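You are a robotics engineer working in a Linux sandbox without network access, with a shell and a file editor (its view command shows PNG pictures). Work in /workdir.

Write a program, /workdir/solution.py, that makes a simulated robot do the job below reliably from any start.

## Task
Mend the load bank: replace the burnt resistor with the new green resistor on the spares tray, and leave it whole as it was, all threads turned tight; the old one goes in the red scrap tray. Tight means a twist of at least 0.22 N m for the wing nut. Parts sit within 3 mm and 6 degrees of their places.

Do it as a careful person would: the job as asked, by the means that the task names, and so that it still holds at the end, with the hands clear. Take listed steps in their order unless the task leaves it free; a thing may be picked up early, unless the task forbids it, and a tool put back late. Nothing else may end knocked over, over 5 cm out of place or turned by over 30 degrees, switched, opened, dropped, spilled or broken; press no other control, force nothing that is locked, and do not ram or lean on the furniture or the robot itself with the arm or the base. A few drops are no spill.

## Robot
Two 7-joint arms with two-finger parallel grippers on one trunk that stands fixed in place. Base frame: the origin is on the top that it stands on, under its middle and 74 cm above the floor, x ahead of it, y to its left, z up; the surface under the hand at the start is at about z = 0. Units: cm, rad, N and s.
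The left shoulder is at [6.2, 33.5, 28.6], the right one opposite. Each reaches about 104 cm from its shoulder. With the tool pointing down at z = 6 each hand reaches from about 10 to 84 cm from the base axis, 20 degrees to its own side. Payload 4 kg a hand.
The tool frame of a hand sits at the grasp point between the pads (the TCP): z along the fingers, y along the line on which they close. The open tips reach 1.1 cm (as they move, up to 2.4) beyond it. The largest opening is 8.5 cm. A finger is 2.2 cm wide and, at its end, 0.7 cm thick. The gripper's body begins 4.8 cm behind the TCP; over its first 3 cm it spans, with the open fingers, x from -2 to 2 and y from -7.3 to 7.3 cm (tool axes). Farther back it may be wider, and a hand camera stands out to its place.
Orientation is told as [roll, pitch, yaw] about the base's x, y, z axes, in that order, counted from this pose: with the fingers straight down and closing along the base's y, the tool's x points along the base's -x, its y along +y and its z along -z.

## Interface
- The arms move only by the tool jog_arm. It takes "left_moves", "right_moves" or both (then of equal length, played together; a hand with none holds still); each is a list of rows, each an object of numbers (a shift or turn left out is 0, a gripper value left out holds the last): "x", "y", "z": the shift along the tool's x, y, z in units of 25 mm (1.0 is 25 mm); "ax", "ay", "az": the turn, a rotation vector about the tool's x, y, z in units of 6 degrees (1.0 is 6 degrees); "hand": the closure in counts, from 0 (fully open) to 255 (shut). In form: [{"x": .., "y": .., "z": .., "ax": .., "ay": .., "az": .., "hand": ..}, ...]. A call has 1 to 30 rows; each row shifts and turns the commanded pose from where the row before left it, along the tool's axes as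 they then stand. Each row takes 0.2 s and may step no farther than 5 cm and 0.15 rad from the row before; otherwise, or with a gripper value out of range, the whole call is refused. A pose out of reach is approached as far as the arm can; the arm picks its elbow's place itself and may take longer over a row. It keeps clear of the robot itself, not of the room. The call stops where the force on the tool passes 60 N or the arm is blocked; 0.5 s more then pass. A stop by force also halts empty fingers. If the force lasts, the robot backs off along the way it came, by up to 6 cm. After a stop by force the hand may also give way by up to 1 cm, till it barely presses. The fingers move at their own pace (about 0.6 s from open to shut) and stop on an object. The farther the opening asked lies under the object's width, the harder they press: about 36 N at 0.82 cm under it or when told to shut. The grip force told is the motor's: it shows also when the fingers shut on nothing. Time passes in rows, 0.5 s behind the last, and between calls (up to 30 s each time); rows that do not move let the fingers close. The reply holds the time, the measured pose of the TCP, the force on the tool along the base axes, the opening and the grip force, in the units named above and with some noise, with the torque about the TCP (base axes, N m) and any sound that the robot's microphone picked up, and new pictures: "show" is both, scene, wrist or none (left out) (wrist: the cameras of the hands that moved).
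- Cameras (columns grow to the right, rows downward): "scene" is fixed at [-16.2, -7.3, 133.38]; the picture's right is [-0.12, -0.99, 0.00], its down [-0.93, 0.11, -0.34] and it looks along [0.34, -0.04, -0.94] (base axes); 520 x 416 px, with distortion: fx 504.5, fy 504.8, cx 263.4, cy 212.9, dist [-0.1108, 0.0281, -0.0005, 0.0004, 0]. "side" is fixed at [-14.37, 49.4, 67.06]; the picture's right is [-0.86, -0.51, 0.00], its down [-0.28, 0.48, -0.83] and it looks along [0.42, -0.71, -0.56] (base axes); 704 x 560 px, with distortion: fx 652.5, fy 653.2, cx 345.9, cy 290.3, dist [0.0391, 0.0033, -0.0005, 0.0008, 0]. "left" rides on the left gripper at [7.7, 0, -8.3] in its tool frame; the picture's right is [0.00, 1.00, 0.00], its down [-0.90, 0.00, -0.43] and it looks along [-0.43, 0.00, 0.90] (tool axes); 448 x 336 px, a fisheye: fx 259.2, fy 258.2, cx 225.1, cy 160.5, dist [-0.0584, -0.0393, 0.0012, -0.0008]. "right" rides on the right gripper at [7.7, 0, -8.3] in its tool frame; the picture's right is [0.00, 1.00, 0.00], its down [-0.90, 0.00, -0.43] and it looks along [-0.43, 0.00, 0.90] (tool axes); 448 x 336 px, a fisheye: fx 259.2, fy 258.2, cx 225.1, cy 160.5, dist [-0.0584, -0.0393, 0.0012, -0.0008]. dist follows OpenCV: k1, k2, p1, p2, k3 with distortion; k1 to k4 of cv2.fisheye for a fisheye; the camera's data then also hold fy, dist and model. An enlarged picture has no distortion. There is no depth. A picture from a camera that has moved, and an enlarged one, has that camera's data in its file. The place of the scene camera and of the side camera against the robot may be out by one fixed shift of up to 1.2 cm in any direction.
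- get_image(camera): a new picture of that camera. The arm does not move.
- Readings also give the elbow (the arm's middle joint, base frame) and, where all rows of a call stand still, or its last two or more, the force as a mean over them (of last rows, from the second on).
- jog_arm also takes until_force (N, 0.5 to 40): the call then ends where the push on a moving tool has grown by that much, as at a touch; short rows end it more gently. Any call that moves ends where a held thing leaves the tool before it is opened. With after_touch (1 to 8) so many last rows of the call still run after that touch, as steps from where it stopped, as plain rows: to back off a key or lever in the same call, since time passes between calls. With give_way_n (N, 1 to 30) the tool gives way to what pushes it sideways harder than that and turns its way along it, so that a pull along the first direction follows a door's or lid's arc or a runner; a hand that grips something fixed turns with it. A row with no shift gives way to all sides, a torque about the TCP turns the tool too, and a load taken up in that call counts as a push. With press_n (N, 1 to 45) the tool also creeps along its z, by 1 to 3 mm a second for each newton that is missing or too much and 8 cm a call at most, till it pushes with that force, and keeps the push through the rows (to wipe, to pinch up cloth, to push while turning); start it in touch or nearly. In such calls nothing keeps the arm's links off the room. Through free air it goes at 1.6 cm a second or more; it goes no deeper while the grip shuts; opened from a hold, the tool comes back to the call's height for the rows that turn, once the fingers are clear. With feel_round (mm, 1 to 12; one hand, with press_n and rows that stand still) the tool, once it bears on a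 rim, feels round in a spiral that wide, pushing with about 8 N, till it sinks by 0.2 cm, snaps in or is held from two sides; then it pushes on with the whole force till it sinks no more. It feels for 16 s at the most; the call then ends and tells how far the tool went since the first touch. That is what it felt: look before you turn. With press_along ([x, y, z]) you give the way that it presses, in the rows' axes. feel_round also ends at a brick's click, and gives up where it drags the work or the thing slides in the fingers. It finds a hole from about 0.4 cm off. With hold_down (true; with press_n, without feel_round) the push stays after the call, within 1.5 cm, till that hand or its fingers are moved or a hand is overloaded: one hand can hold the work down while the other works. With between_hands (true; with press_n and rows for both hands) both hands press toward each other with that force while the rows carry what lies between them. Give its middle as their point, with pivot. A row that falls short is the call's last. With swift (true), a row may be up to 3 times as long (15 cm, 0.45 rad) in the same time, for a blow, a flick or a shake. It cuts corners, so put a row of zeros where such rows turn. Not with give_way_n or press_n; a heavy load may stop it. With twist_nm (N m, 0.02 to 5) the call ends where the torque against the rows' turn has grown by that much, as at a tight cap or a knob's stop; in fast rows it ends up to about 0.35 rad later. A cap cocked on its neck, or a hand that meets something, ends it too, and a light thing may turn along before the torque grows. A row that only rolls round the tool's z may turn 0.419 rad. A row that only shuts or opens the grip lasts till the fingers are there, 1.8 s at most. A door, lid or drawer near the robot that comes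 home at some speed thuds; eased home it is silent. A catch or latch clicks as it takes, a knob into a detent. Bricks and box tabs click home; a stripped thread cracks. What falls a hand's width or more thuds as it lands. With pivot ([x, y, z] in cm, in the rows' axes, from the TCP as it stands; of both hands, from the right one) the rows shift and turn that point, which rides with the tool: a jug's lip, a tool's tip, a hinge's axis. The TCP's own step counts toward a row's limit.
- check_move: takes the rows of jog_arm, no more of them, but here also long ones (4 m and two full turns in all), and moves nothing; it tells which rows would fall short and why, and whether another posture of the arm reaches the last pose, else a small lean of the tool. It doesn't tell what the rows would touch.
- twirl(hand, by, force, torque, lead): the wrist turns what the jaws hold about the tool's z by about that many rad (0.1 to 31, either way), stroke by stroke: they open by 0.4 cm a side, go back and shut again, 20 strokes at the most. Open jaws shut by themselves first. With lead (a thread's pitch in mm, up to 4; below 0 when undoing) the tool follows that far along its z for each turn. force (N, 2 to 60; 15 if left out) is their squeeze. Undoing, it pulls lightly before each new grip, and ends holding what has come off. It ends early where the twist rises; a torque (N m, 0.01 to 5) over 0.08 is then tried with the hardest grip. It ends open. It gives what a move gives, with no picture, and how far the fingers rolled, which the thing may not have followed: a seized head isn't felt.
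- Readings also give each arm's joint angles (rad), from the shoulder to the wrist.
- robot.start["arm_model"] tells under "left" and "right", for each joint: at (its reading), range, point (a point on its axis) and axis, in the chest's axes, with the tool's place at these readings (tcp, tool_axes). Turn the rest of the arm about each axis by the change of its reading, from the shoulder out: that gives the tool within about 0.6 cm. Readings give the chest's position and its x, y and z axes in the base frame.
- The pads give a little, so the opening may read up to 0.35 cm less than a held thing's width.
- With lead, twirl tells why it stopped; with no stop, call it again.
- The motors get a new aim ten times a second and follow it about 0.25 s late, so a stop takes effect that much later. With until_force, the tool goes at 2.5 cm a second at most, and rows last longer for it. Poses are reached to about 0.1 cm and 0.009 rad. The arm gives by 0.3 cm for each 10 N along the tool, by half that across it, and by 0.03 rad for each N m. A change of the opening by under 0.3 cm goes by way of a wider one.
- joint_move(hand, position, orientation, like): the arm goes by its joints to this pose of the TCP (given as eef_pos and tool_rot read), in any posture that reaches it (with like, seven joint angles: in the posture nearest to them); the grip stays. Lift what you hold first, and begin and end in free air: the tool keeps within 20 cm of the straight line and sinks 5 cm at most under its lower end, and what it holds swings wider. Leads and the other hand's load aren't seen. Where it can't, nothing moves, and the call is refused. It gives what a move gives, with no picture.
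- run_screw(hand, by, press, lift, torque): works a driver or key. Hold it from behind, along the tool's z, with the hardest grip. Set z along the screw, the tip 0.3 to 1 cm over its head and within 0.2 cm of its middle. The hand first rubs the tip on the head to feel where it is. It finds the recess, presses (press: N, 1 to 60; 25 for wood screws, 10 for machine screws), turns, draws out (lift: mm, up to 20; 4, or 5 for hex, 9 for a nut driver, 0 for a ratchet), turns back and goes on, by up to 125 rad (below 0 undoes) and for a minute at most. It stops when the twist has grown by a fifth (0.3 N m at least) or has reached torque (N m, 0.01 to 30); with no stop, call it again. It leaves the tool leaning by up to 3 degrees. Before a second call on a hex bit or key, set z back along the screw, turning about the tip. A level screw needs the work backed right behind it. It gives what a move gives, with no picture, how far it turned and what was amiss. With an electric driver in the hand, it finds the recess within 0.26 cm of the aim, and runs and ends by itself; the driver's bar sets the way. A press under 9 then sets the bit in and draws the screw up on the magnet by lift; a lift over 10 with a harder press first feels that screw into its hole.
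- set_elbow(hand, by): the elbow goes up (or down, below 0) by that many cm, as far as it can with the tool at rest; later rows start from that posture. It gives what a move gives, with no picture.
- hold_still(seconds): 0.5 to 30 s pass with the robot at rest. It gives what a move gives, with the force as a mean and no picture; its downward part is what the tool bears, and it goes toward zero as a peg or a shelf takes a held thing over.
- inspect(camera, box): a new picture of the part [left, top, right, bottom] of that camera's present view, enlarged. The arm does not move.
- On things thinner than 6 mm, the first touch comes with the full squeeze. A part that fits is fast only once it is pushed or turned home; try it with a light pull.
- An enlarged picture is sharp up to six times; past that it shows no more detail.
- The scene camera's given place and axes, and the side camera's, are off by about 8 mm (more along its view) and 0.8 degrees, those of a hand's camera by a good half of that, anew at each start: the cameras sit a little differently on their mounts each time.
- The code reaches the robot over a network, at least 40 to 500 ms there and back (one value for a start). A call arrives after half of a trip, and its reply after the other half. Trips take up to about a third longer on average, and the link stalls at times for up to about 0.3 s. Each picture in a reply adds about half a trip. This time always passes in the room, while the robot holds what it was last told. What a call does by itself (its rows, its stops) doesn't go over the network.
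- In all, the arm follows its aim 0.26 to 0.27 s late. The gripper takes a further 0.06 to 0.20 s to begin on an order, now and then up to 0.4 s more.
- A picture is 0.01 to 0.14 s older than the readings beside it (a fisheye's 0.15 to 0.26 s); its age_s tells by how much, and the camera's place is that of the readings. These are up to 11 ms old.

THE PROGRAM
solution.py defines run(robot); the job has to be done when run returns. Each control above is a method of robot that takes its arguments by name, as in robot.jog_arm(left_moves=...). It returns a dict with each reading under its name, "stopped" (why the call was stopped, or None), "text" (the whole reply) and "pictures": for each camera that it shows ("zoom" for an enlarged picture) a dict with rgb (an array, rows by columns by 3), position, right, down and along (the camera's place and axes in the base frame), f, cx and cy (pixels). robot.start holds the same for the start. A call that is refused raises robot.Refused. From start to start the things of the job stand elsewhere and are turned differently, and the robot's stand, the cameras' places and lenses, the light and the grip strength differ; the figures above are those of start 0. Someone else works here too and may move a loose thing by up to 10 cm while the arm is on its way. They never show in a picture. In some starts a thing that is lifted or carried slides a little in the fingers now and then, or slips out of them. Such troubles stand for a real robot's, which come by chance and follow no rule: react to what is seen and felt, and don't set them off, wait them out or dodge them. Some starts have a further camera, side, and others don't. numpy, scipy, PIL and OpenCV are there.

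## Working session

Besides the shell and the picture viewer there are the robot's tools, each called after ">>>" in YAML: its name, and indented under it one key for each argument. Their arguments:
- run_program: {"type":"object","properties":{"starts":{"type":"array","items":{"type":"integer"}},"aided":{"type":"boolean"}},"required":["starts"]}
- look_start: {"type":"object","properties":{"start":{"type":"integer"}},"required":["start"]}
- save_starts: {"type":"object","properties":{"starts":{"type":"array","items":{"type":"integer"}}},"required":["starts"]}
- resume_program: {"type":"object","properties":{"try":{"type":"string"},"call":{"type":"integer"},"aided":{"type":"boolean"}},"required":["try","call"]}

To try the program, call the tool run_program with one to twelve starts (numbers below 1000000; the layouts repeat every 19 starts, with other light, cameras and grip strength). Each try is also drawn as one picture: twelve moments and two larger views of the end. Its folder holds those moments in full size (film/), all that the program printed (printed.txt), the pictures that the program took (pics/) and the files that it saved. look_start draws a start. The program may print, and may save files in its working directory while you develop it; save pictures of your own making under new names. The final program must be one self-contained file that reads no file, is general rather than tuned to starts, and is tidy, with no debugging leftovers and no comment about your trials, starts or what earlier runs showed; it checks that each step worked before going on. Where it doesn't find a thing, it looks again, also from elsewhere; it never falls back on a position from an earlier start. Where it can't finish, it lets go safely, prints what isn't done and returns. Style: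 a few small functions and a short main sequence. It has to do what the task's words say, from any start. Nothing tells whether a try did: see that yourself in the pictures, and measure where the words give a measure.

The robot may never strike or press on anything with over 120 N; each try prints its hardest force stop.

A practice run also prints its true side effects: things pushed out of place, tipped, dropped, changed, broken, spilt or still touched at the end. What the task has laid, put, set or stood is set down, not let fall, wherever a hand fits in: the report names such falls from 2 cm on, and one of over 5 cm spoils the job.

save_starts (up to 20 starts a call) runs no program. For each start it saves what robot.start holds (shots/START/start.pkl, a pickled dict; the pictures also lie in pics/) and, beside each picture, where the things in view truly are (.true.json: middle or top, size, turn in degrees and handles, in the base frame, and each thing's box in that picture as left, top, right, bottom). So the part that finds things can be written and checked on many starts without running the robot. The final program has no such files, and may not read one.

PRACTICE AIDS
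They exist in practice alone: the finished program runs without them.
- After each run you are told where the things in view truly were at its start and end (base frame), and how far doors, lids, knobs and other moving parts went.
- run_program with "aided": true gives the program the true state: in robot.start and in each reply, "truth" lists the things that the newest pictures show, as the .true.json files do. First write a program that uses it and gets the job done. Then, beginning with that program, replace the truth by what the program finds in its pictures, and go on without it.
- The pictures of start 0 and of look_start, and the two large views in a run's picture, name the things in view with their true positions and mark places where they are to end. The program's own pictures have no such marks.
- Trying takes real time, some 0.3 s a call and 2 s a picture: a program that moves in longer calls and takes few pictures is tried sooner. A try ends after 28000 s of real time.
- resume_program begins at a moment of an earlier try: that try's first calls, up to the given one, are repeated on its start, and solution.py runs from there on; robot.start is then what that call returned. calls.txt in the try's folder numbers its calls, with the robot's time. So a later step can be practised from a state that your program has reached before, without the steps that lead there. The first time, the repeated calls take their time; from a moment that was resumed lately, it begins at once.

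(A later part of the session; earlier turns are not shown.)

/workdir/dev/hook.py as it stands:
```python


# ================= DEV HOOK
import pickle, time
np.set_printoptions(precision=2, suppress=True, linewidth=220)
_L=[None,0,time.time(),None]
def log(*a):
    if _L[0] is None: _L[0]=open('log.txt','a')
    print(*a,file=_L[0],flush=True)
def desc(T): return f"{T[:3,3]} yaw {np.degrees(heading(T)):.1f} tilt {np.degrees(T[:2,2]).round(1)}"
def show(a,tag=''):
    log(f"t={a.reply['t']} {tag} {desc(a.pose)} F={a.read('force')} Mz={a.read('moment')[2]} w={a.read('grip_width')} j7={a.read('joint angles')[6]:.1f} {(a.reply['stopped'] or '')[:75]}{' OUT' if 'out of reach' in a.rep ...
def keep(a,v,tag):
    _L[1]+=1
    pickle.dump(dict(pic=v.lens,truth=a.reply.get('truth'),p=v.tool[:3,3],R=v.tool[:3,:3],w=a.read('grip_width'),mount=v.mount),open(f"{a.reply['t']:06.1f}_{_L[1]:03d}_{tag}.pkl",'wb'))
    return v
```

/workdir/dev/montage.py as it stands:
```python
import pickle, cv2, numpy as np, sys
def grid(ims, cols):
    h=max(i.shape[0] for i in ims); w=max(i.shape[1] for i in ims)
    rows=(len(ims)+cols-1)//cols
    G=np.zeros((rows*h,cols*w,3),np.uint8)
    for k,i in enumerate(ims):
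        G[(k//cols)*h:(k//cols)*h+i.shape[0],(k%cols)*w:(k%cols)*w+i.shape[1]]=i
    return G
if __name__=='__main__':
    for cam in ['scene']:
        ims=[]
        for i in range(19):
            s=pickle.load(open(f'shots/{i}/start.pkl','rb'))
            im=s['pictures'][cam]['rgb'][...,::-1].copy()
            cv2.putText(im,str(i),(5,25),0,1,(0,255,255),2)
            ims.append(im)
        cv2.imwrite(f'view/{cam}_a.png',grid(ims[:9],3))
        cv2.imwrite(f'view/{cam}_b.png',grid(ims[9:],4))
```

```bash
cd /workdir && cat build.sh && cat src/a_geom.py
```

```text
#!/bin/bash
# build.sh            -> final program;  build.sh dev/x.py -> with the dev hook and that main
cd /workdir
if [ -z "$1" ]; then cat src/*.py > solution.py; else cat src/*.py dev/hook.py "$@" > solution.py; fi
python3 -m py_compile solution.py && wc -l solution.py
"""Mend the load bank with the right arm, guided by its hand camera and by touch."""
import functools
import itertools

import cv2
import numpy as np
from numpy import cos, pi, sin
from numpy.linalg import inv, norm
from scipy.optimize import least_squares
from scipy.spatial.transform import Rotation


# ---------------------------------------------------------------- poses (4 x 4, cm and rad)

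def nudge(vector):
    """The pose for a shift and a rotation vector."""
    T = np.eye(4)
    T[:3, 3] = vector[:3]
    T[:3, :3] = Rotation.from_rotvec(vector[3:]).as_matrix()
    return T


def pose(x=0.0, y=0.0, z=0.0, yaw=0.0, pitch=0.0):
    return nudge([x, y, z, 0, 0, yaw]) @ nudge([0, 0, 0, 0, pitch, 0])


def apply(T, points):
    return np.asarray(points) @ T[:3, :3].T + T[:3, 3]


def heading(T):
    return np.arctan2(T[1, 0], T[0, 0])


def wrap(angle, period=2 * pi):
    return (angle + period / 2) % period - period / 2


def unit(vectors):
    return vectors / (norm(vectors, axis=-1, keepdims=True) + 1e-9)


# ---------------------------------------------------------------- shapes of the parts

def box(size, x=0.0, y=0.0, z=0.0, pitch=0.0):
    return "box", pose(x, y, z, pitch=pitch) @ np.diag([*np.divide(size, 2), 1])


def drum(radius, low, high, x=0.0):
    return "drum", pose(x, 0, (low + high) / 2) @ np.diag([radius, radius, (high - low) / 2, 1])


def ring(radius, z, x=0.0):
    return "ring", pose(x, 0, z) @ np.diag([radius, radius, 1, 1])


def placed(shapes, T):
    return [(kind, T @ S) for kind, S in shapes]


RODS = (-4.2, 4.2)
ROD_TOP = 16.8
PLATE = [box((17.9, 9.92, 1.15), z=0.575)]
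STUDS = [shape for x in RODS for shape in (drum(0.3, 1.3, ROD_TOP - 0.1, x), ring(0.2, ROD_TOP, x))]
BUSH = [drum(2.2, 0.7, 1.8), drum(1.2, 0, 0.7), ring(0.42, 1.8)]
TUBE = [drum(2.0, 0, 11), ring(1.295, 10.88)]
LUGS = [box((1.4, 0.17, 0.8), 2.7, 0, z) for z in (0.95, 10.05)]
BAR = [box((13.2, 2.2, 1.0), z=0.5)] + [ring(0.42, 1.0, x) for x in RODS]
NUT = [drum(0.695, 0, 0.95), ring(0.39, 0.95)] + [box((1.5, 0.33, 0.72), s * 1.08, 0, 0.98, -s * 0.97) for s in (-1, 1)]
TRAY = [wall for s in (-1, 1) for wall in (box((17, 0.5, 3.5), 0, s * 5.75, 1.75), box((0.5, 11, 3.5), s * 8.25, 0, 1.75))]

CORNERS = np.array(list(itertools.product((-1, 1), repeat=3)))
BOX_EDGES = [(a, b) for a, b in itertools.combinations(CORNERS, 2) if (a != b).sum() == 1]


def outline(shapes, eye, step):
    """Points on the edges of the shapes as seen from the eye, and the edges' directions."""
    points, ways = [], []
    for kind, S in shapes:
        lines = list(BOX_EDGES) if kind == "box" else []
        if kind != "box":
            a = np.linspace(0, 2 * pi, max(12, int(2 * pi * norm(S[:3, 0]) / step)), endpoint=False)
            for z in (1, -1) if kind == "drum" else (0,):
                points.append(apply(S, np.c_[cos(a), sin(a), np.full(len(a), z)]))
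                ways.append(np.c_[-sin(a), cos(a), 0 * a] @ S[:3, :3].T)
        x, y, _ = apply(inv(S), eye)
        if kind == "drum" and np.hypot(x, y) > 1.5:
            for a in np.arctan2(y, x) + np.array([-1, 1]) * np.arccos(1 / np.hypot(x, y)):
                lines.append(([cos(a), sin(a), -1], [cos(a), sin(a), 1]))
        for a, b in (apply(S, line) for line in lines):
            count = int(round(norm(b - a) / step))
            points.append(a + np.outer((np.arange(count) + 0.5) / max(count, 1), b - a))
            ways.append(np.tile(b - a, (count, 1)))
    return np.vstack(points), unit(np.vstack(ways))


def hidden(points, eye, shapes):
    """Which points lie behind or inside the shapes, seen from the eye."""
    out = np.zeros(len(points), bool)
    for kind, S in shapes:
        if kind == "ring":
            continue
        to_unit = inv(S @ np.diag([*(1 - 0.015 / norm(S[:3, :3], axis=0)), 1]))
        p = apply(to_unit, points)
        d = apply(to_unit, eye) - p + 1e-9
        enter, leave = np.sort([(-1 - p) / d, (1 - p) / d], axis=0)
        enter, leave = np.maximum(enter.max(1), 0), np.minimum(leave.min(1), 1)
        if kind == "drum":
            a, b, c = (d[:, :2] ** 2).sum(1), (p * d)[:, :2].sum(1), (p[:, :2] ** 2).sum(1) - 1
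            root = np.sqrt(np.maximum(b * b - a * c, 0))
            enter, leave = np.maximum(enter, (-b - root) / a), np.minimum(leave, (root - b) / a)
        out |= enter < leave
    return out
```

```bash
cd /workdir && cat src/b_vision.py
```

```text
# ---------------------------------------------------------------- seeing

def sample(image, uv):
    """The image's values at these pixel places; zero outside it."""
    flat = np.ascontiguousarray(uv, np.float32).reshape(-1, 1, 2)
    parts = [cv2.remap(image, flat[i:i + 30000], None, cv2.INTER_LINEAR) for i in range(0, len(flat), 30000)]
    return np.concatenate(parts).reshape(uv.shape[:-1] + image.shape[2:])


class View:
    """A picture with its camera; for the hand camera also the tool's pose and the fingers."""

    def __init__(self, picture, tool=np.eye(4), fingers=(), mount=np.eye(4)):
        self.lens, self.tool, self.fingers, self.mount = picture, tool, list(fingers), mount
        self.told = np.eye(4)
        self.told[:3] = np.array([picture[key] for key in ("right", "down", "along", "position")]).T
        self.light = np.log(cv2.GaussianBlur(picture["rgb"].astype(np.float32), (0, 0), 0.8) + 20)
        gx, gy = (cv2.Sobel(self.light, -1, *order, scale=1 / 8) for order in ((1, 0), (0, 1)))
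        self.grain = np.dstack([(gx * gx - gy * gy).mean(2), (2 * gx * gy).mean(2)])
        self.grain /= np.sqrt(norm(self.grain, axis=2, keepdims=True)) + 1e-9
        self.faint = max(2.5 * np.median(norm(self.grain, axis=2)), 0.008)

    def colours(self):
        """Masks of the colours that matter, judged against the mat; "any" is what the hand leaves in sight."""
        light = np.log(cv2.GaussianBlur(self.lens["rgb"].astype(np.float32), (0, 0), 1.0) + 5)
        tint, level = light[..., [0, 2]] - light[..., [1]], light[..., 1]
        votes, *bins = np.histogram2d(*tint.reshape(-1, 2).T, 50, [(-0.4, 0.1)] * 2,
                                      weights=((level > 4) * np.clip(-tint.mean(2), 0, 0.12) ** 3).ravel())
        peak = np.unravel_index(cv2.GaussianBlur(votes, (0, 0), 1.5).argmax(), votes.shape)
        tint -= [bins[0][peak[0]] + 0.005, bins[1][peak[1]] + 0.005]
        mat = (norm(tint, axis=2) < 0.08) & (level > 3.4)
        red, green = tint[..., 0] > 0.7, (tint[..., 0] < 0.05) & (tint[..., 1] < -0.15)
        grey, level = ~(mat | red | green), level - np.median(level[mat])
        sight = (light.max(2) > 2.8).astype(np.float32)
        for shape in self.fingers:
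            corners = self.project(outline([shape], self.camera()[:3, 3], 0.5)[0])
            cv2.fillConvexPoly(sight, cv2.convexHull(np.clip(corners, -2000, 2000).astype(np.int32)), 0)
        masks = dict(any=1, mat=mat, red=red, not_red=~red, green=green, grey=grey,
                     dark=grey & (level < 0.05), pale=grey & (level > -0.2))
        return {name: mask * sight for name, mask in masks.items()}

    def camera(self, mount=None):
        return self.tool @ (self.mount if mount is None else mount) @ inv(self.tool) @ self.told

    def project(self, points, mount=None):
        lens = self.lens
        x, y, z = np.moveaxis(apply(inv(self.camera(mount)), points), -1, 0)
        k, r = lens.get("dist", np.zeros(4)), np.hypot(x, y) + 1e-9
        if lens.get("model") == "fisheye":
            a = np.minimum(np.arctan2(r, z), 1.3)
            bent = a * (1 + k[0] * a ** 2 + k[1] * a ** 4 + k[2] * a ** 6 + k[3] * a ** 8)
        else:
            a = r / np.maximum(z, r / 2)
            bent = a * (1 + k[0] * a ** 2 + k[1] * a ** 4)
        return np.stack([lens["f"] * bent * x / r + lens["cx"],
                         lens.get("fy", lens["f"]) * bent * y / r + lens["cy"]], -1)

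    def within(self, uv):
        return np.all((uv > 3) & (uv < np.array(self.light.shape[1::-1]) - 4), -1)

    def scale(self, points):
        """Pixels per cm at these points."""
        return self.lens["f"] / norm(points - self.camera()[:3, 3], axis=-1)

    def edges(self, shapes, screens, step):
        """The shapes' edge points in sight: places, pixels, normals in the picture, pixels per cm."""
        eye = self.camera()[:3, 3]
        points, ways = outline(shapes, eye, step)
        uv = self.project(points)
        along = self.project(points + 0.01 * ways) - uv
        scale = self.scale(points)
        keep = self.within(uv) & (norm(along, axis=1) > 0.003 * scale)
        keep &= ~hidden(points, eye, shapes + screens + self.fingers)
        return points[keep], uv[keep], unit(along[keep])[:, ::-1] * [1, -1], scale[keep]

    def match(self, shapes, screens, reach):
        """For each edge point in sight the likeliest edge in the picture, and its weight."""
        points, uv, normal, scale = self.edges(shapes, screens, min(6 / self.scale(shapes[0][1][:3, 3]), 0.3))
        if not len(points):
            return points, uv, normal, scale, scale
        spread = np.maximum(reach * scale, 1.2)
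        grid = np.linspace(-2.5, 2.5, int(min(20 * spread.max(), 300)) | 1)
        places = uv[:, None] + (spread[:, None] * grid)[..., None] * normal[:, None]
        strength = np.maximum((sample(self.grain, places) * doubled(normal)[:, None]).sum(-1), 0)
        peak = (strength > np.roll(strength, 1, 1)) & (strength >= np.roll(strength, -1, 1))
        peak[:, [0, -1]] = False
        weight = peak * strength ** 2 / (strength ** 2 + self.faint ** 2)
        best = np.arange(len(uv)), (weight * strength ** 0.3 * np.exp(-grid ** 2 / 2)).argmax(1)
        return points, places[best], normal, spread, weight[best]


def doubled(normal):
    """Directions with twice the angle, so that an edge's two signs count alike."""
    x, y = normal.T
    return np.c_[x * x - y * y, 2 * x * y]


def fit(shapes, T, views, slack, screens=(), reach=0.3, calibrate=False):
    """Refine a pose on the pictures' edges; slack is how far each of its six freedoms may be out.

    Returns the pose and the share of its outline that is seen. With calibrate the hand
    camera's mount is solved for as well.
    """
    slack = np.r_[slack, [0.5] * 3 + [0.02] * 3 if calibrate else [0] * 6]
    free, mount, x = np.eye(12)[slack > 0] * slack, views[0].mount, np.zeros((slack > 0).sum())
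    for reach in np.geomspace(reach, 0.025, 6):
        now = T @ nudge((x @ free)[:6])
        found = [view.match(placed(shapes, now), list(screens), reach) for view in views]

        def misses(x):
            moved, aim = T @ nudge((x @ free)[:6]) @ inv(now), mount @ nudge((x @ free)[6:])
            return [((view.project(apply(moved, points), aim) - uv) * normal).sum(1) / spread
                    for view, (points, uv, normal, spread, _) in zip(views, found)]

        def residuals(x):
            miss = 2 * np.concatenate(misses(x))
            return np.r_[x, trust * np.sign(miss) * np.sqrt(np.log1p(miss ** 2))]

        weight = np.concatenate([f[4] for f in found])
        trust = np.concatenate([f[4] * np.sqrt(40 / max(len(f[4]), 40)) for f in found])
        x = least_squares(residuals, x, max_nfev=8).x
        for view in views:
            view.mount = mount @ nudge((x @ free)[6:])
    seen = weight * (np.abs(np.concatenate(misses(x))) < 1)
    return T @ nudge((x @ free)[:6]), seen.sum() / max(len(seen), 20)


def lattice(half_x, half_y, pitch, z=0.0):
    x, y = (np.arange(-(half // pitch), half // pitch + 1) * pitch for half in (half_x, half_y))
    return np.array([(a, b, z) for a in x for b in y])


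def border(half_x, half_y, z=0.0):
    return np.array([(half_x * a, half_y * b, z) for a, b, _ in lattice(1, 1, 0.5) if max(abs(a), abs(b)) == 1])


def circle(radius, z, x=0.0):
    return np.array([(x + radius * cos(a), radius * sin(a), z) for a in np.arange(8) * pi / 4])


def share(views, colour, points, screens=None):
    """The share of the points (last but one axis) in sight that show this colour."""
    hits, seen = 0, 0.1 * points.shape[-2]
    for view in views:
        uv = view.project(points)
        if screens:
            uv[hidden(points, view.camera()[:3, 3], screens)] = -9
        hits, seen = hits + sample(view.colours[colour], uv).sum(-1), seen + sample(view.colours["any"], uv).sum(-1)
    return hits / seen


def peaks(scores, places, apart, count):
    """The (row, column) of the highest scores whose places (columns) lie apart."""
    for _ in range(count):
        i, j = np.unravel_index(scores.argmax(), scores.shape)
        yield i, j
        scores[:, norm(places - places[j], axis=1) < apart] = -np.inf


def spot(cues, views, places, turns=(0,), count=1):
    """The poses at these places where a thing's colours are met best, each with its score (0 to 1)."""
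    scores = np.array([np.prod([share(views, colour, apply(pose(yaw=turn), points) + places[:, None])
                                for colour, points in cues], 0) for turn in turns])
    return [(scores[i, j] ** (1 / len(cues)), pose(*places[j], turns[i])) for i, j in peaks(scores, places, 6, count)]


BANK_CUES = [("dark", border(8, 4, 1.3)), ("mat", border(10.5, 6.5)), ("mat", border(12, 8)),
             ("grey", np.vstack([circle(1.2, 14.5, x) for x in RODS]))]
TRAY_CUES = [("red", border(7.3, 4.8, 3.5)), ("not_red", border(10.5, 8, 3.5))]
SPARE_CUES = [("pale", circle(1.7, 11)), ("green", np.array([(0, 0, z) for z in (2, 3.5, 5, 6.5)])),
              ("mat", circle(5, 0))]


def search(shapes, T, views, span, turns=(0,), screens=(), count=3):
    """The poses within span of T, turned by one of the turns, that lie best on the pictures' edges."""
    size = max(norm(S[:3, :3], axis=0).max() for _, S in shapes)
    scales = [view.scale(T[:3, 3]) for view in views]
    pitch = max(span / 40, 0.08, 1 / max(scales))
    shifts = lattice(span, span, pitch)
    poses = [pose(*T[:3, 3], turn) @ pose(*-T[:3, 3]) @ T for turn in turns]
    scores = np.zeros((len(poses), len(shifts)))
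    for view, scale in zip(views, scales):
        field = view.grain / (norm(view.grain, axis=2, keepdims=True) + 2 * view.faint)
        field = cv2.GaussianBlur(field, (0, 0), max(0.6 * pitch * scale, 0.7))
        for score, P in zip(scores, poses):
            points, _, normal, _ = view.edges(placed(shapes, P), list(screens), size / 7)
            if len(points):
                values = sample(field, view.project(points + shifts[:, None])) * doubled(normal)
                score += values.sum((1, 2)) / np.sqrt(len(points))
    return [pose(*shifts[j]) @ poses[i] for i, j in peaks(scores, shifts, 3 * pitch, count)]
```

```bash
cd /workdir && cat src/c_arm.py && cat dev/hook.py && cat dev/vt.py
```

```text
# ---------------------------------------------------------------- the arm

class Stuck(Exception):
    """A step did not work and cannot be put right."""


class Arm:
    """One arm. Its poses are those of the TCP with z up the hand and x toward the hand camera."""

    def __init__(self, robot, side):
        self.robot, self.side, self.reply = robot, side, robot.start
        self.lens, self.mount, self.load = robot.start["pictures"][side], np.eye(4), []
        joints = robot.start["arm_model"][side]["point"]
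        self.shoulder = np.add(robot.start["chest position"], [*joints[0][:2], joints[1][2]])
        self.camera = inv(self.pose) @ View(self.lens).told

    def read(self, name):
        return np.array(self.reply[f"{self.side}_{name}"])

    @property
    def pose(self):
        turn = Rotation.from_euler("xyz", self.read("tool_rot")).as_rotvec()
        return nudge([*self.read("eef_pos"), *turn]) @ pose(yaw=pi)

    def bearing(self, T):
        """The heading at which the wrist is in the middle of its range: camera away from the shoulder."""
        x, y, _ = T[:3, 3] - self.shoulder
        return np.arctan2(y, x)

    def jog(self, rows, **options):
        """Play rows; returns why they were stopped, if they were."""
        for i in range(0, len(rows), 30):
            self.reply = self.robot.jog_arm(**{f"{self.side}_moves": rows[i:i + 30]}, **options)
            if self.reply["stopped"]:
                break
        return self.reply["stopped"]

    def rows(self, goal, step=4.0, unwind=False):
        """Rows along the straight line to a pose; with unwind the wrist turns the way it has room for."""
        start = self.pose
        turn = wrap(heading(goal) - heading(start))
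        if unwind:
            wrist = self.read("joint angles")[6]
            wound = wrist + wrap(heading(start) - self.bearing(start) - wrist)
            turn = wrap(heading(goal) - self.bearing(goal)) - wound + wrap(self.bearing(goal) - self.bearing(start))
        leans = [Rotation.from_matrix((pose(yaw=-heading(T)) @ T)[:3, :3]).as_rotvec() for T in (start, goal)]
        shift, lean = goal[:3, 3] - start[:3, 3], leans[1] - leans[0]
        count = int(max(norm(shift) / step, (abs(turn) + norm(lean)) / 0.14)) + 1
        path = [pose(*start[:3, 3] + s * shift, heading(start) + s * turn) @ nudge([0, 0, 0, *leans[0] + s * lean])
                for s in np.linspace(0, 1, count + 1)]
        return [row(inv(a) @ b) for a, b in zip(path, path[1:])]

    def go(self, goal, step=4.0, unwind=False):
        stopped = self.jog(self.rows(goal, step, unwind))
        if stopped or norm(self.pose[:3, 3] - goal[:3, 3]) > 1.5:
            raise Stuck(f"the arm did not get to {goal[:3, 3].round()}: {stopped or 'out of reach'}")

    def open(self, width):
        self.jog([closure(width)])

    def view(self, picture):
        hand = placed(gripper(self.read("grip_width")) + self.load, self.pose)
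        return View(picture, self.pose, hand, self.mount)

    def glance(self):
        """The hand camera's whole picture."""
        return self.view(self.robot.get_image(camera=self.side)["pictures"][self.side])

    def look(self, points):
        """An enlarged picture of these points."""
        told = self.pose @ self.camera
        lens = dict(self.lens, **dict(zip(("right", "down", "along", "position"), told[:3].T)))
        uv, size = self.view(lens).project(points), np.array(lens["rgb"].shape[1::-1])
        half = np.clip(np.ptp(uv, axis=0).max() / 2 + 8, 38, 150)
        middle = np.clip((uv.min(0) + uv.max(0)) / 2, half, size - half)
        frame = [int(edge) for edge in (*middle - half, *middle + half)]
        return self.view(self.robot.inspect(camera=self.side, box=frame)["pictures"]["zoom"])


def row(move):
    """A jog row for a move given in the hand's frame."""
    turn = Rotation.from_matrix(move[:3, :3]).as_rotvec(degrees=True)
    values = np.r_[move[:3, 3] / 2.5, turn / 6] * [1, -1, -1, 1, -1, -1]
    return dict(zip(("x", "y", "z", "ax", "ay", "az"), values.tolist()))


def closure(width):
    return {"hand": float(np.clip(255 * (1 - width / 8.5), 0, 255))}


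def gripper(width):
    """The shapes of the fingers and the body at this opening, in the hand's frame."""
    tip, half = 2.3 - 1.3 * (width / 8.5) ** 2.5, width / 2
    shapes = [box((7.5, 7.5, 6), z=10)]
    for side in (-1, 1):
        shapes += [box((2.4, 0.75, 3.8), 0, side * (half + 0.375), 1.9 - tip),
                   box((2.0, 1.0, 3.6), 0, side * (half + 1.0), 2.2 - tip),
                   box((3.6, 4.4, 6.0), 0, side * (half + 2.2), 6.3 - tip)]
    return shapes


# ================= DEV HOOK
import pickle, time
np.set_printoptions(precision=2, suppress=True, linewidth=220)
_L=[None,0,time.time(),None]
def log(*a):
    if _L[0] is None: _L[0]=open('log.txt','a')
    print(*a,file=_L[0],flush=True)
def desc(T): return f"{T[:3,3]} yaw {np.degrees(heading(T)):.1f} tilt {np.degrees(T[:2,2]).round(1)}"
def show(a,tag=''):
    log(f"t={a.reply['t']} {tag} {desc(a.pose)} F={a.read('force')} Mz={a.read('moment')[2]} w={a.read('grip_width')} j7={a.read('joint angles')[6]:.1f} {(a.reply['stopped'] or '')[:75]}{' OUT' if 'out of reach' in a.reply['text'] else ''}")
def keep(a,v,tag):
    _L[1]+=1
    pickle.dump(dict(pic=v.lens,truth=a.reply.get('truth'),p=v.tool[:3,3],R=v.tool[:3,:3],w=a.read('grip_width'),mount=v.mount),open(f"{a.reply['t']:06.1f}_{_L[1]:03d}_{tag}.pkl",'wb'))
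    return v
import sys, glob, pickle, json, os, time
sys.path.insert(0,'/workdir/dev')
for f in sorted(glob.glob('/workdir/src/[a-y]_*.py')): exec(compile(open(f).read(),f,'exec'))
from montage import grid as mgrid
np.set_printoptions(precision=3, suppress=True, linewidth=200)
def load(f,mount=np.eye(4)):
    d=pickle.load(open(f,'rb')); T=np.eye(4); T[:3,:3]=d['R']; T[:3,3]=d['p']
    if T[2,2]<0: T=T@np.diag([1,-1,-1,1.])
    v=View(d['pic'],T,placed(gripper(float(d['w'])),T) if 'gripper' in globals() else [],mount); v.truth=d['truth']; v.w=float(d['w']); v.name=os.path.basename(f)[7:-4]; return v
def tr(v,name,near=None):
    c=[t for t in v.truth if t['name']==name]
    if near is not None: c.sort(key=lambda t:norm(np.array(t['centre'])-near))
    return c[0] if c else None
def overlay(v,shapes,screens=(),step=0.1,S=1,reach=None,label=''):
    im=cv2.resize(v.lens['rgb'][...,::-1],None,fx=S,fy=S,interpolation=cv2.INTER_CUBIC)
    p,uv,n,s=v.edges(shapes,list(screens),step)
    for u in (uv+.5)*S-.5: cv2.circle(im,tuple(np.round(u).astype(int).tolist()),0 if S==1 else 1,(0,0,255),-1)
    cv2.putText(im,getattr(v,'name','')+' '+label,(3,14),0,.45,(0,255,255),1)
    return im
def save(ims,cols,name='a'): cv2.imwrite(f'/workdir/view/{name}.png',mgrid(ims,cols))
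def desc(T): return f"{T[:3,3]} yaw {np.degrees(heading(T)):.2f} tilt {np.degrees(T[:2,2])}"
def shot(s):
    st=pickle.load(open(f'/workdir/shots/{s}/start.pkl','rb')); T={}
    for f in glob.glob(f'/workdir/shots/{s}/pics/*.true.json'):
        for t in json.load(open(f))['things']:
            if t['name']=='green resistor' and t['centre'][2]>6: continue
            T[t['name']]=t
    return st,T

BASE=PLATE+STUDS; RESISTOR=TUBE+LUGS
def full_bank():
    M=BASE+placed(BAR,pose(z=14.5))
    for x in RODS: M=M+placed(BUSH,pose(x,0,12.7))+placed(RESISTOR,pose(x,0,2.4,-pi/2))+placed(NUT,pose(x,0,15.5))
    return M
def mdesc(m): return f"{m[:3,3]} {np.degrees(Rotation.from_matrix(m[:3,:3]).as_rotvec())}"
```

```bash
cd /workdir && cat dev/aided_v1.py; cat dev/exp1.py; ls runs dev view
```

```text
import sys; sys.path.insert(0,'/workdir/dev')
from lib import *
def near(a,name,p):
    return min([t for t in a.r['truth'] if t['name']==name],key=lambda t:np.linalg.norm(np.array(t['centre'])-p))
def V(xy,z): return np.array([xy[0],xy[1],z],float)
def pick_yaw(p,y,per=np.pi,off=0): N=neutral(p)+off; return N+wrap(y-N,per)
def travel(a,p,yaw,z=None):
    z=max(z or 23,p[2])
    if a.cp[2]<z: a.go(V(a.cp,z))
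    a.go(V(p,z),yaw)
    if p[2]<z: a.go(p)
def setdown(a,xy,yaw,z,w,tag,zt=None):
    travel(a,V(xy,z+0.7),yaw,zt); snap(a,'held_'+tag,a.p+[0,0,-1],7 if tag=='bar' else 3.2)
    a.go(V(xy,z-0.6),step=0.2,until_force=2); a.show('set '+tag)
    a.hand(w); a.go(a.cp+[0,0,4 if tag!='burnt' else 8])
def unscrew(a,c,ny,k):
    N=neutral(c); yaw=pick_yaw(c,ny,off=-0.8)
    a.hand(4.6); travel(a,V(c,23),yaw); snap(a,'nut_on',V(c,16.4),3)
    z=18.1; a.fine(V(c,z),yaw); tot=0; fix=[]
    for i in range(20):
        ang=N+np.pi/2-a.yaw; tot+=ang/2/np.pi
        a.jog(fix+[{'hand':counts(0.8)}]+a.roll(ang,ang/2/np.pi*0.1)); a.show(f'turn {tot:.2f}'); a.tr('nut'); assert not a.r['stopped']
        if tot>4.8:
            p0=a.cp.copy(); a.go(p0+[0,0,1.0],step=0.25,until_force=4); a.show('  pull')
            if not a.r['stopped']: break
            a.go(p0)
        a.jog([{'hand':counts(4.6)}]+a.roll(-np.pi)); fix=a.rows(a.cp+0.6*(V(c,z+0.1*tot)-a.p),a.yaw,n=1); a.show('  open')
    a.go(V(c,23)); snap(a,'held_nut',a.p+[0,0,-2],2.5); snap(a,'rod',V(c,16),2.5)
def screw(a,c):
    N=neutral(c); tot=0
    a.go(V(c,21)); snap(a,'nut_over',V(c,17.5),3)
    a.fine(V(c,19.7)); a.go(V(c,18.0),step=0.15,until_force=3); a.show('nut down'); a.tr('nut')
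    z=a.p[2]; fix=[]; assert z<19.2
    for i in range(20):
        ang=N-np.pi/2-a.yaw
        if near(a,'wing nut',V(c,16.5))['centre'][2]>16.55:
            a.jog(fix+[{'hand':counts(0.8)}]+a.roll(ang,ang/2/np.pi*0.1),twist_nm=0.15); tot-=ang/2/np.pi; a.show(f'screw {tot:.2f}'); a.tr('nut')
        else:
            a.jog(fix+[{'hand':counts(0.4)}])
            for j in range(9):
                y0=a.yaw
                a.jog([{'az':0.8}]*4+[{}]*2,twist_nm=0.1); tot+=(y0-a.yaw)/2/np.pi; a.show(f'slow {tot:.2f}'); 
                if a.r['stopped']: break
            if a.r['stopped']:
                for j in range(25):
                    a.jog([{'az':0.5}]+[{}]*3); a.show('tight'); a.tr('nut','base')
                    if abs(a.g('moment')[2])>0.4: break
                a.hand(4.6); a.go(V(c,23)); snap(a,'nut_tight',V(c,16.4),3); return
        nz=near(a,'wing nut',V(c,16.5))['centre'][2]
        a.jog([{'hand':counts(4.6)}]+a.roll(np.pi)); fix=a.rows(a.cp+0.6*(V(c,nz+1.7)-a.p),a.yaw,n=1)
def run(robot):
    a=Arm(robot); L=Arm(robot,'left'); L.yaw=0
    B=things(robot.start,'load bank base')[0]; b=np.array(B['centre']); by=np.radians(B['yaw'])
    if b[1]>-40: L.go([30,45,35]); L.show('park')
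    u=np.array([np.cos(by),np.sin(by),0]); rods=[b-4.2*u,b+4.2*u]; N=neutral(b)
    tray=np.array(things(robot.start,'red scrap tray inside')[0]['top'])
    a.go(V(b,36),N); snap(a,'over')
    for dy,z,back in [(0,30,4),(-1.6,27,0),(1.6,27,0)]:
        a.go(V(b,z)+back*down(N+dy)[:,0]*-1,N+dy); snap(a,'full'); snap(a,'bank',V(b,9),12)
    a.pic('scene'); a.r['truth']=a.truth+[t for t in robot.start['truth']]
    new=[t for t in a.r['truth'] if t['name']=='green resistor' and t['centre'][2]<6][0]
    la=np.radians(new['yaw']-90); nc=np.array(new['centre'])-0.7*np.array([np.cos(la),np.sin(la),0])
    spots={0:[(32,2),(33,-26),(17,-3),(14,-20)],12:[(42,-52),(40,-62),(60,-47),(46,-72)],6:[(36,-3),(37,-12),(36,-22),(15,-2)],13:[(36,14),(37,4),(36,-8),(12,14)]}
    key={(27.6,-13.7):0,(53.7,-59.7):12,(23.9,-12.3):6,(24.4,4.8):13}[tuple(B['centre'][:2])]; sp=spots[key]
    for k in range(2):
        unscrew(a,rods[k],by,k)
        setdown(a,sp[k],neutral(sp[k]),2.6,3.5,'nut'); snap(a,'nut_table',V(sp[k],0.9),3); a.tr('nut')
    # bar
    y=pick_yaw(b,by); a.hand(4.2); travel(a,V(b,25),y); snap(a,'bar_on',V(b,15),8)
    a.fine(V(b,17.05),y); a.hand(1.2); a.show('bar grip'); a.go(V(b,19.5),step=0.5); a.go(V(b,25)); snap(a,'held_bar',a.p+[0,0,-1.5],7); a.tr('bar','base')
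    yb=pick_yaw(sp[2],np.pi/2 if key!=0 else 0.9); setdown(a,sp[2],yb,2.55,4.2,'bar'); a.go(a.cp+[0,0,4]); snap(a,'bar_table',V(sp[2],1),8); a.tr('bar')
    # bush
    c=rods[1]; y=pick_yaw(c,by); a.hand(6.2); travel(a,V(c,24),y); snap(a,'bush_on',V(c,14.5),3.5); snap(a,'bank2',V(b,9),12)
    a.fine(V(c,15.5),y); a.hand(3.5); a.show('bush grip'); a.go(V(c,20.5),step=0.7); a.go(V(c,24)); snap(a,'held_bush',a.p+[0,0,-1.5],3.5); a.tr('bush')
    setdown(a,sp[3],neutral(sp[3]),2.8,6.2,'bush',24); a.go(a.cp+[0,0,2]); snap(a,'bush_table',V(sp[3],1.8),3.5); a.tr('bush')
    # burnt
    y=pick_yaw(c,by+np.pi/4); travel(a,V(c,23),y); snap(a,'burnt_on',V(c,13.4),4); a.hand(5.6)
    a.fine(V(c,13.2),y); a.hand(3.0); a.show('burnt grip'); a.go(V(c,30),step=1.5); snap(a,'held_burnt',a.p+[0,0,-3],6); a.tr('burnt')
    travel(a,V(tray,30),neutral(tray),30); snap(a,'full_tray')
    setdown(a,tray,neutral(tray),11.3,6,'burnt',30); snap(a,'burnt_tray',V(tray,9),7); a.tr('burnt')
    travel(a,V(c,24),pick_yaw(c,by),24); snap(a,'bank3',V(b,9),12); snap(a,'seat',V(c,3),4); snap(a,'rod',V(c,16),2.5)
    # new
    best=None
    for phi in np.radians([0,180,30,-30,150,210]):
        y0=pick_yaw(nc,la+np.pi-phi,2*np.pi); y1=pick_yaw(c,by-np.pi/2+np.pi-phi,2*np.pi)
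        s=max(abs(y0-neutral(nc)),abs(y1-neutral(c)))+0.3*abs(np.sin(phi))
        if best is None or s<best[0]: best=(s,y0,y1,phi)
    _,y0,y1,phi=best; log(best)
    travel(a,V(nc,24),y0,24); snap(a,'full_new'); a.go(V(nc,19)); snap(a,'new_table',V(nc,9),6); a.hand(5.8); a.tr('green res')
    t=near(a,'green resistor',nc); la=np.radians(t['yaw']-90); nc=np.array(t['centre'])-0.7*np.array([np.cos(la),np.sin(la),0]); y0=y0+wrap(la+np.pi-phi-y0)
    a.fine(V(nc,10.8),y0); a.hand(3.0); a.show('new grip'); a.go(V(nc,30)); snap(a,'held_new',a.p+[0,0,-3],6); a.tr('green res')
    travel(a,V(c,30),y1,30); snap(a,'held_new',a.p+[0,0,-3],6); a.go(V(c,15),step=2); a.fine(V(c,14.5)); snap(a,'new_low',a.p+[0,0,-4],8)
    a.go(V(c,12.6),step=0.2,until_force=3); a.show('new down'); a.tr('green res'); a.hand(5.6); a.go(V(c,22)); snap(a,'new_on',V(c,12),5); a.tr('green res')
    # bush back
    travel(a,V(sp[3],9),neutral(sp[3])); t=near(a,'ceramic bush',V(sp[3],1)); a.hand(6.2); a.fine(V(t['centre'],2.8)); a.hand(3.5); a.show('bush grip')
    travel(a,V(c,21),pick_yaw(c,by),24); snap(a,'bush_over',V(c,18),3.5); a.tr('bush'); a.fine(V(c,20)); a.go(V(c,15),step=0.3,until_force=3); a.show('bush down'); a.hand(6.2); a.go(V(c,24)); snap(a,'bush_back',V(c,14.5),3.5); a.tr('bush')
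    # bar back
    travel(a,V(sp[2],10),yb); t=near(a,'clamp bar',V(sp[2],1)); a.hand(4.2); a.fine(V(t['centre'],2.55),yb+wrap(np.radians(t['yaw'])-yb,np.pi)); a.hand(1.2); a.show('bar grip')
    travel(a,V(b,21),pick_yaw(b,by)); snap(a,'bar_over',V(b,18),8); a.tr('bar','base'); a.fine(V(b,19.8)); a.go(V(b,16.5),step=0.2,until_force=3); a.show('bar down'); a.hand(4.2); a.go(V(b,25)); snap(a,'bar_back',V(b,15),8); a.tr('bar')
    for k in range(2):
        y=neutral(sp[k]); travel(a,V(sp[k],8),y); snap(a,'nut_table',V(sp[k],0.9),3); t=near(a,'wing nut',V(sp[k],1)); a.hand(3.5)
        a.fine(V(t['centre'],2.6),y+wrap(np.radians(t['yaw'])-y,np.pi)); a.hand(0.8); a.show('nut grip')
        travel(a,V(rods[k],23),neutral(rods[k])+np.pi/2); snap(a,'held_nut',a.p+[0,0,-2],2.5); a.tr('nut')
        screw(a,rods[k])
    a.go(V(b,30),N); snap(a,'bank_end',V(b,9),12)
def run(robot):
    a=Arm(robot,'right'); L=Arm(robot,'left')
    T={t['name']:t for t in robot.start['truth'] if not (t['name']=='green resistor' and t['centre'][2]>6)}
    b=T['load bank base']; B=pose(*b['centre'][:2],0,np.radians(b['yaw']))
    if norm(L.pose[:2,3]-B[:2,3])<45: L.go(pose(30,45,35,pi)); show(L,'park')
    N=a.bearing(B); pts=apply(B,np.vstack([border(9,5),border(7,2,17)]))
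    for rel,x,y,z in [(0,4,0,36),(-1.6,0,7,27),(-1.6,0,-7,27),(0,-4,0,24),(1.6,0,7,27),(1.6,0,-7,27)]:
        G=pose(*B[:2,3],z,N+rel)@pose(x,y)
        if norm(G[:2,3])<12: log('skip',rel,x,y); continue
        try: a.go(G,unwind=True)
        except Stuck as e: log(e); continue
        show(a,'cal'); keep(a,a.look(pts),'cal0'); a.jog([{}]*2); keep(a,a.look(pts),'cal'); keep(a,a.glance(),'full')
    for x in RODS:
        P=B@pose(x,0,23); a.go(pose(*P[:3,3],a.bearing(P)+0.7),unwind=True); a.jog([{}]*2); keep(a,a.look(apply(B,circle(2.2,15,x))),'nut'); keep(a,a.look(pts),'cal')
    if b['centre'][0]>27:
        for w in (0.5,2.2,4.4,6.2): a.open(w); keep(a,a.glance(),'hand')
        p0=a.pose[:3,3]; R=inv(a.pose)[:3,:3]
        def rel(d,n=1):
            out=[]
            for i in range(n): a.jog([row(pose(*R@d))]); out.append(a.pose[:3,3]-p0)
            log(d,*out)
        rel([0,0,0],3); rel([.03,0,0],7); rel([-.03,0,0],9); rel([0,.03,0],7); rel([0,-.03,0],9); rel([0,0,-.15],8); rel([0,0,1.2]); rel([0,0,-.15],8); rel([0,0,1.2])
    P=B@pose(4.2,0,13.2)
    for th in (0,6,12):
        G=pose(*P[:3,3],a.bearing(P)+0.6,np.radians(th)); r=robot.check_move(right_moves=a.rows(G,unwind=True)); log(th,norm(apply(G,[0,0,31])-a.shoulder),{k:v for k,v in r.items() if k not in('truth',) and not k.startswith(('left_','right_','chest'))})
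    a.open(5.8); a.go(pose(*a.pose[:2,3],26,heading(a.pose)))
    new=[t for t in robot.get_image(camera='scene')['truth']+a.reply['truth']+robot.start['truth'] if t['name']=='green resistor' and t['centre'][2]<6][0]
    la=np.radians(new['yaw']-90); P=pose(*new['centre'][:2],0,la)@pose(-0.7,0,10.8)
    for th in range(0,40,3):
        G=pose(*P[:3,3],a.bearing(P),np.radians(th))
        if norm(apply(G,[0,0,31])-a.shoulder)>26: break
    log('tilt',th)
    a.go(G@pose(z=16),unwind=True); show(a,'over'); keep(a,a.glance(),'newfull')
    a.go(G@pose(z=8)); a.jog([{}]*2); show(a,'hover'); keep(a,a.look(apply(P,np.vstack([circle(3.6,0),circle(3.6,-10)]))),'new')
    a.jog(a.rows(G,1.0),until_force=4); show(a,'down'); log(a.read('joint angles'),a.reply['text'][-200:] if a.reply['stopped'] else ''); keep(a,a.look(apply(P,np.vstack([circle(3.6,0),circle(3.6,-10)]))),'newlow')
    a.go(G@pose(z=16))
dev:
__pycache__
aided_v1.py
exp1.py
g.py
hook.py
lg.sh
lib.py
montage.py
mount0.pkl
mount12.pkl
mount13.pkl
mount19.pkl
mount30.pkl
mount31.pkl
mount33.pkl
mount34.pkl
mount37.pkl
pk.py
t1.py
t2.py
t3.py
t4.py
t5.py
t6.py
t7.py
t8.py
t9.py
vt.py

runs:
002_start0
003_start0
004_start0
004_start12
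004_start15
004_start3
005_start0
005_start12
006_start0
006_start12
006_start13
006_start6
007_start0
007_start12
007_start13
008_start0
009_start0
010_start0
011_start0
013_start19
013_start30
013_start31
013_start33
013_start34
013_start37

view:
a.png
b.png
scene_a.png
scene_b.png
```

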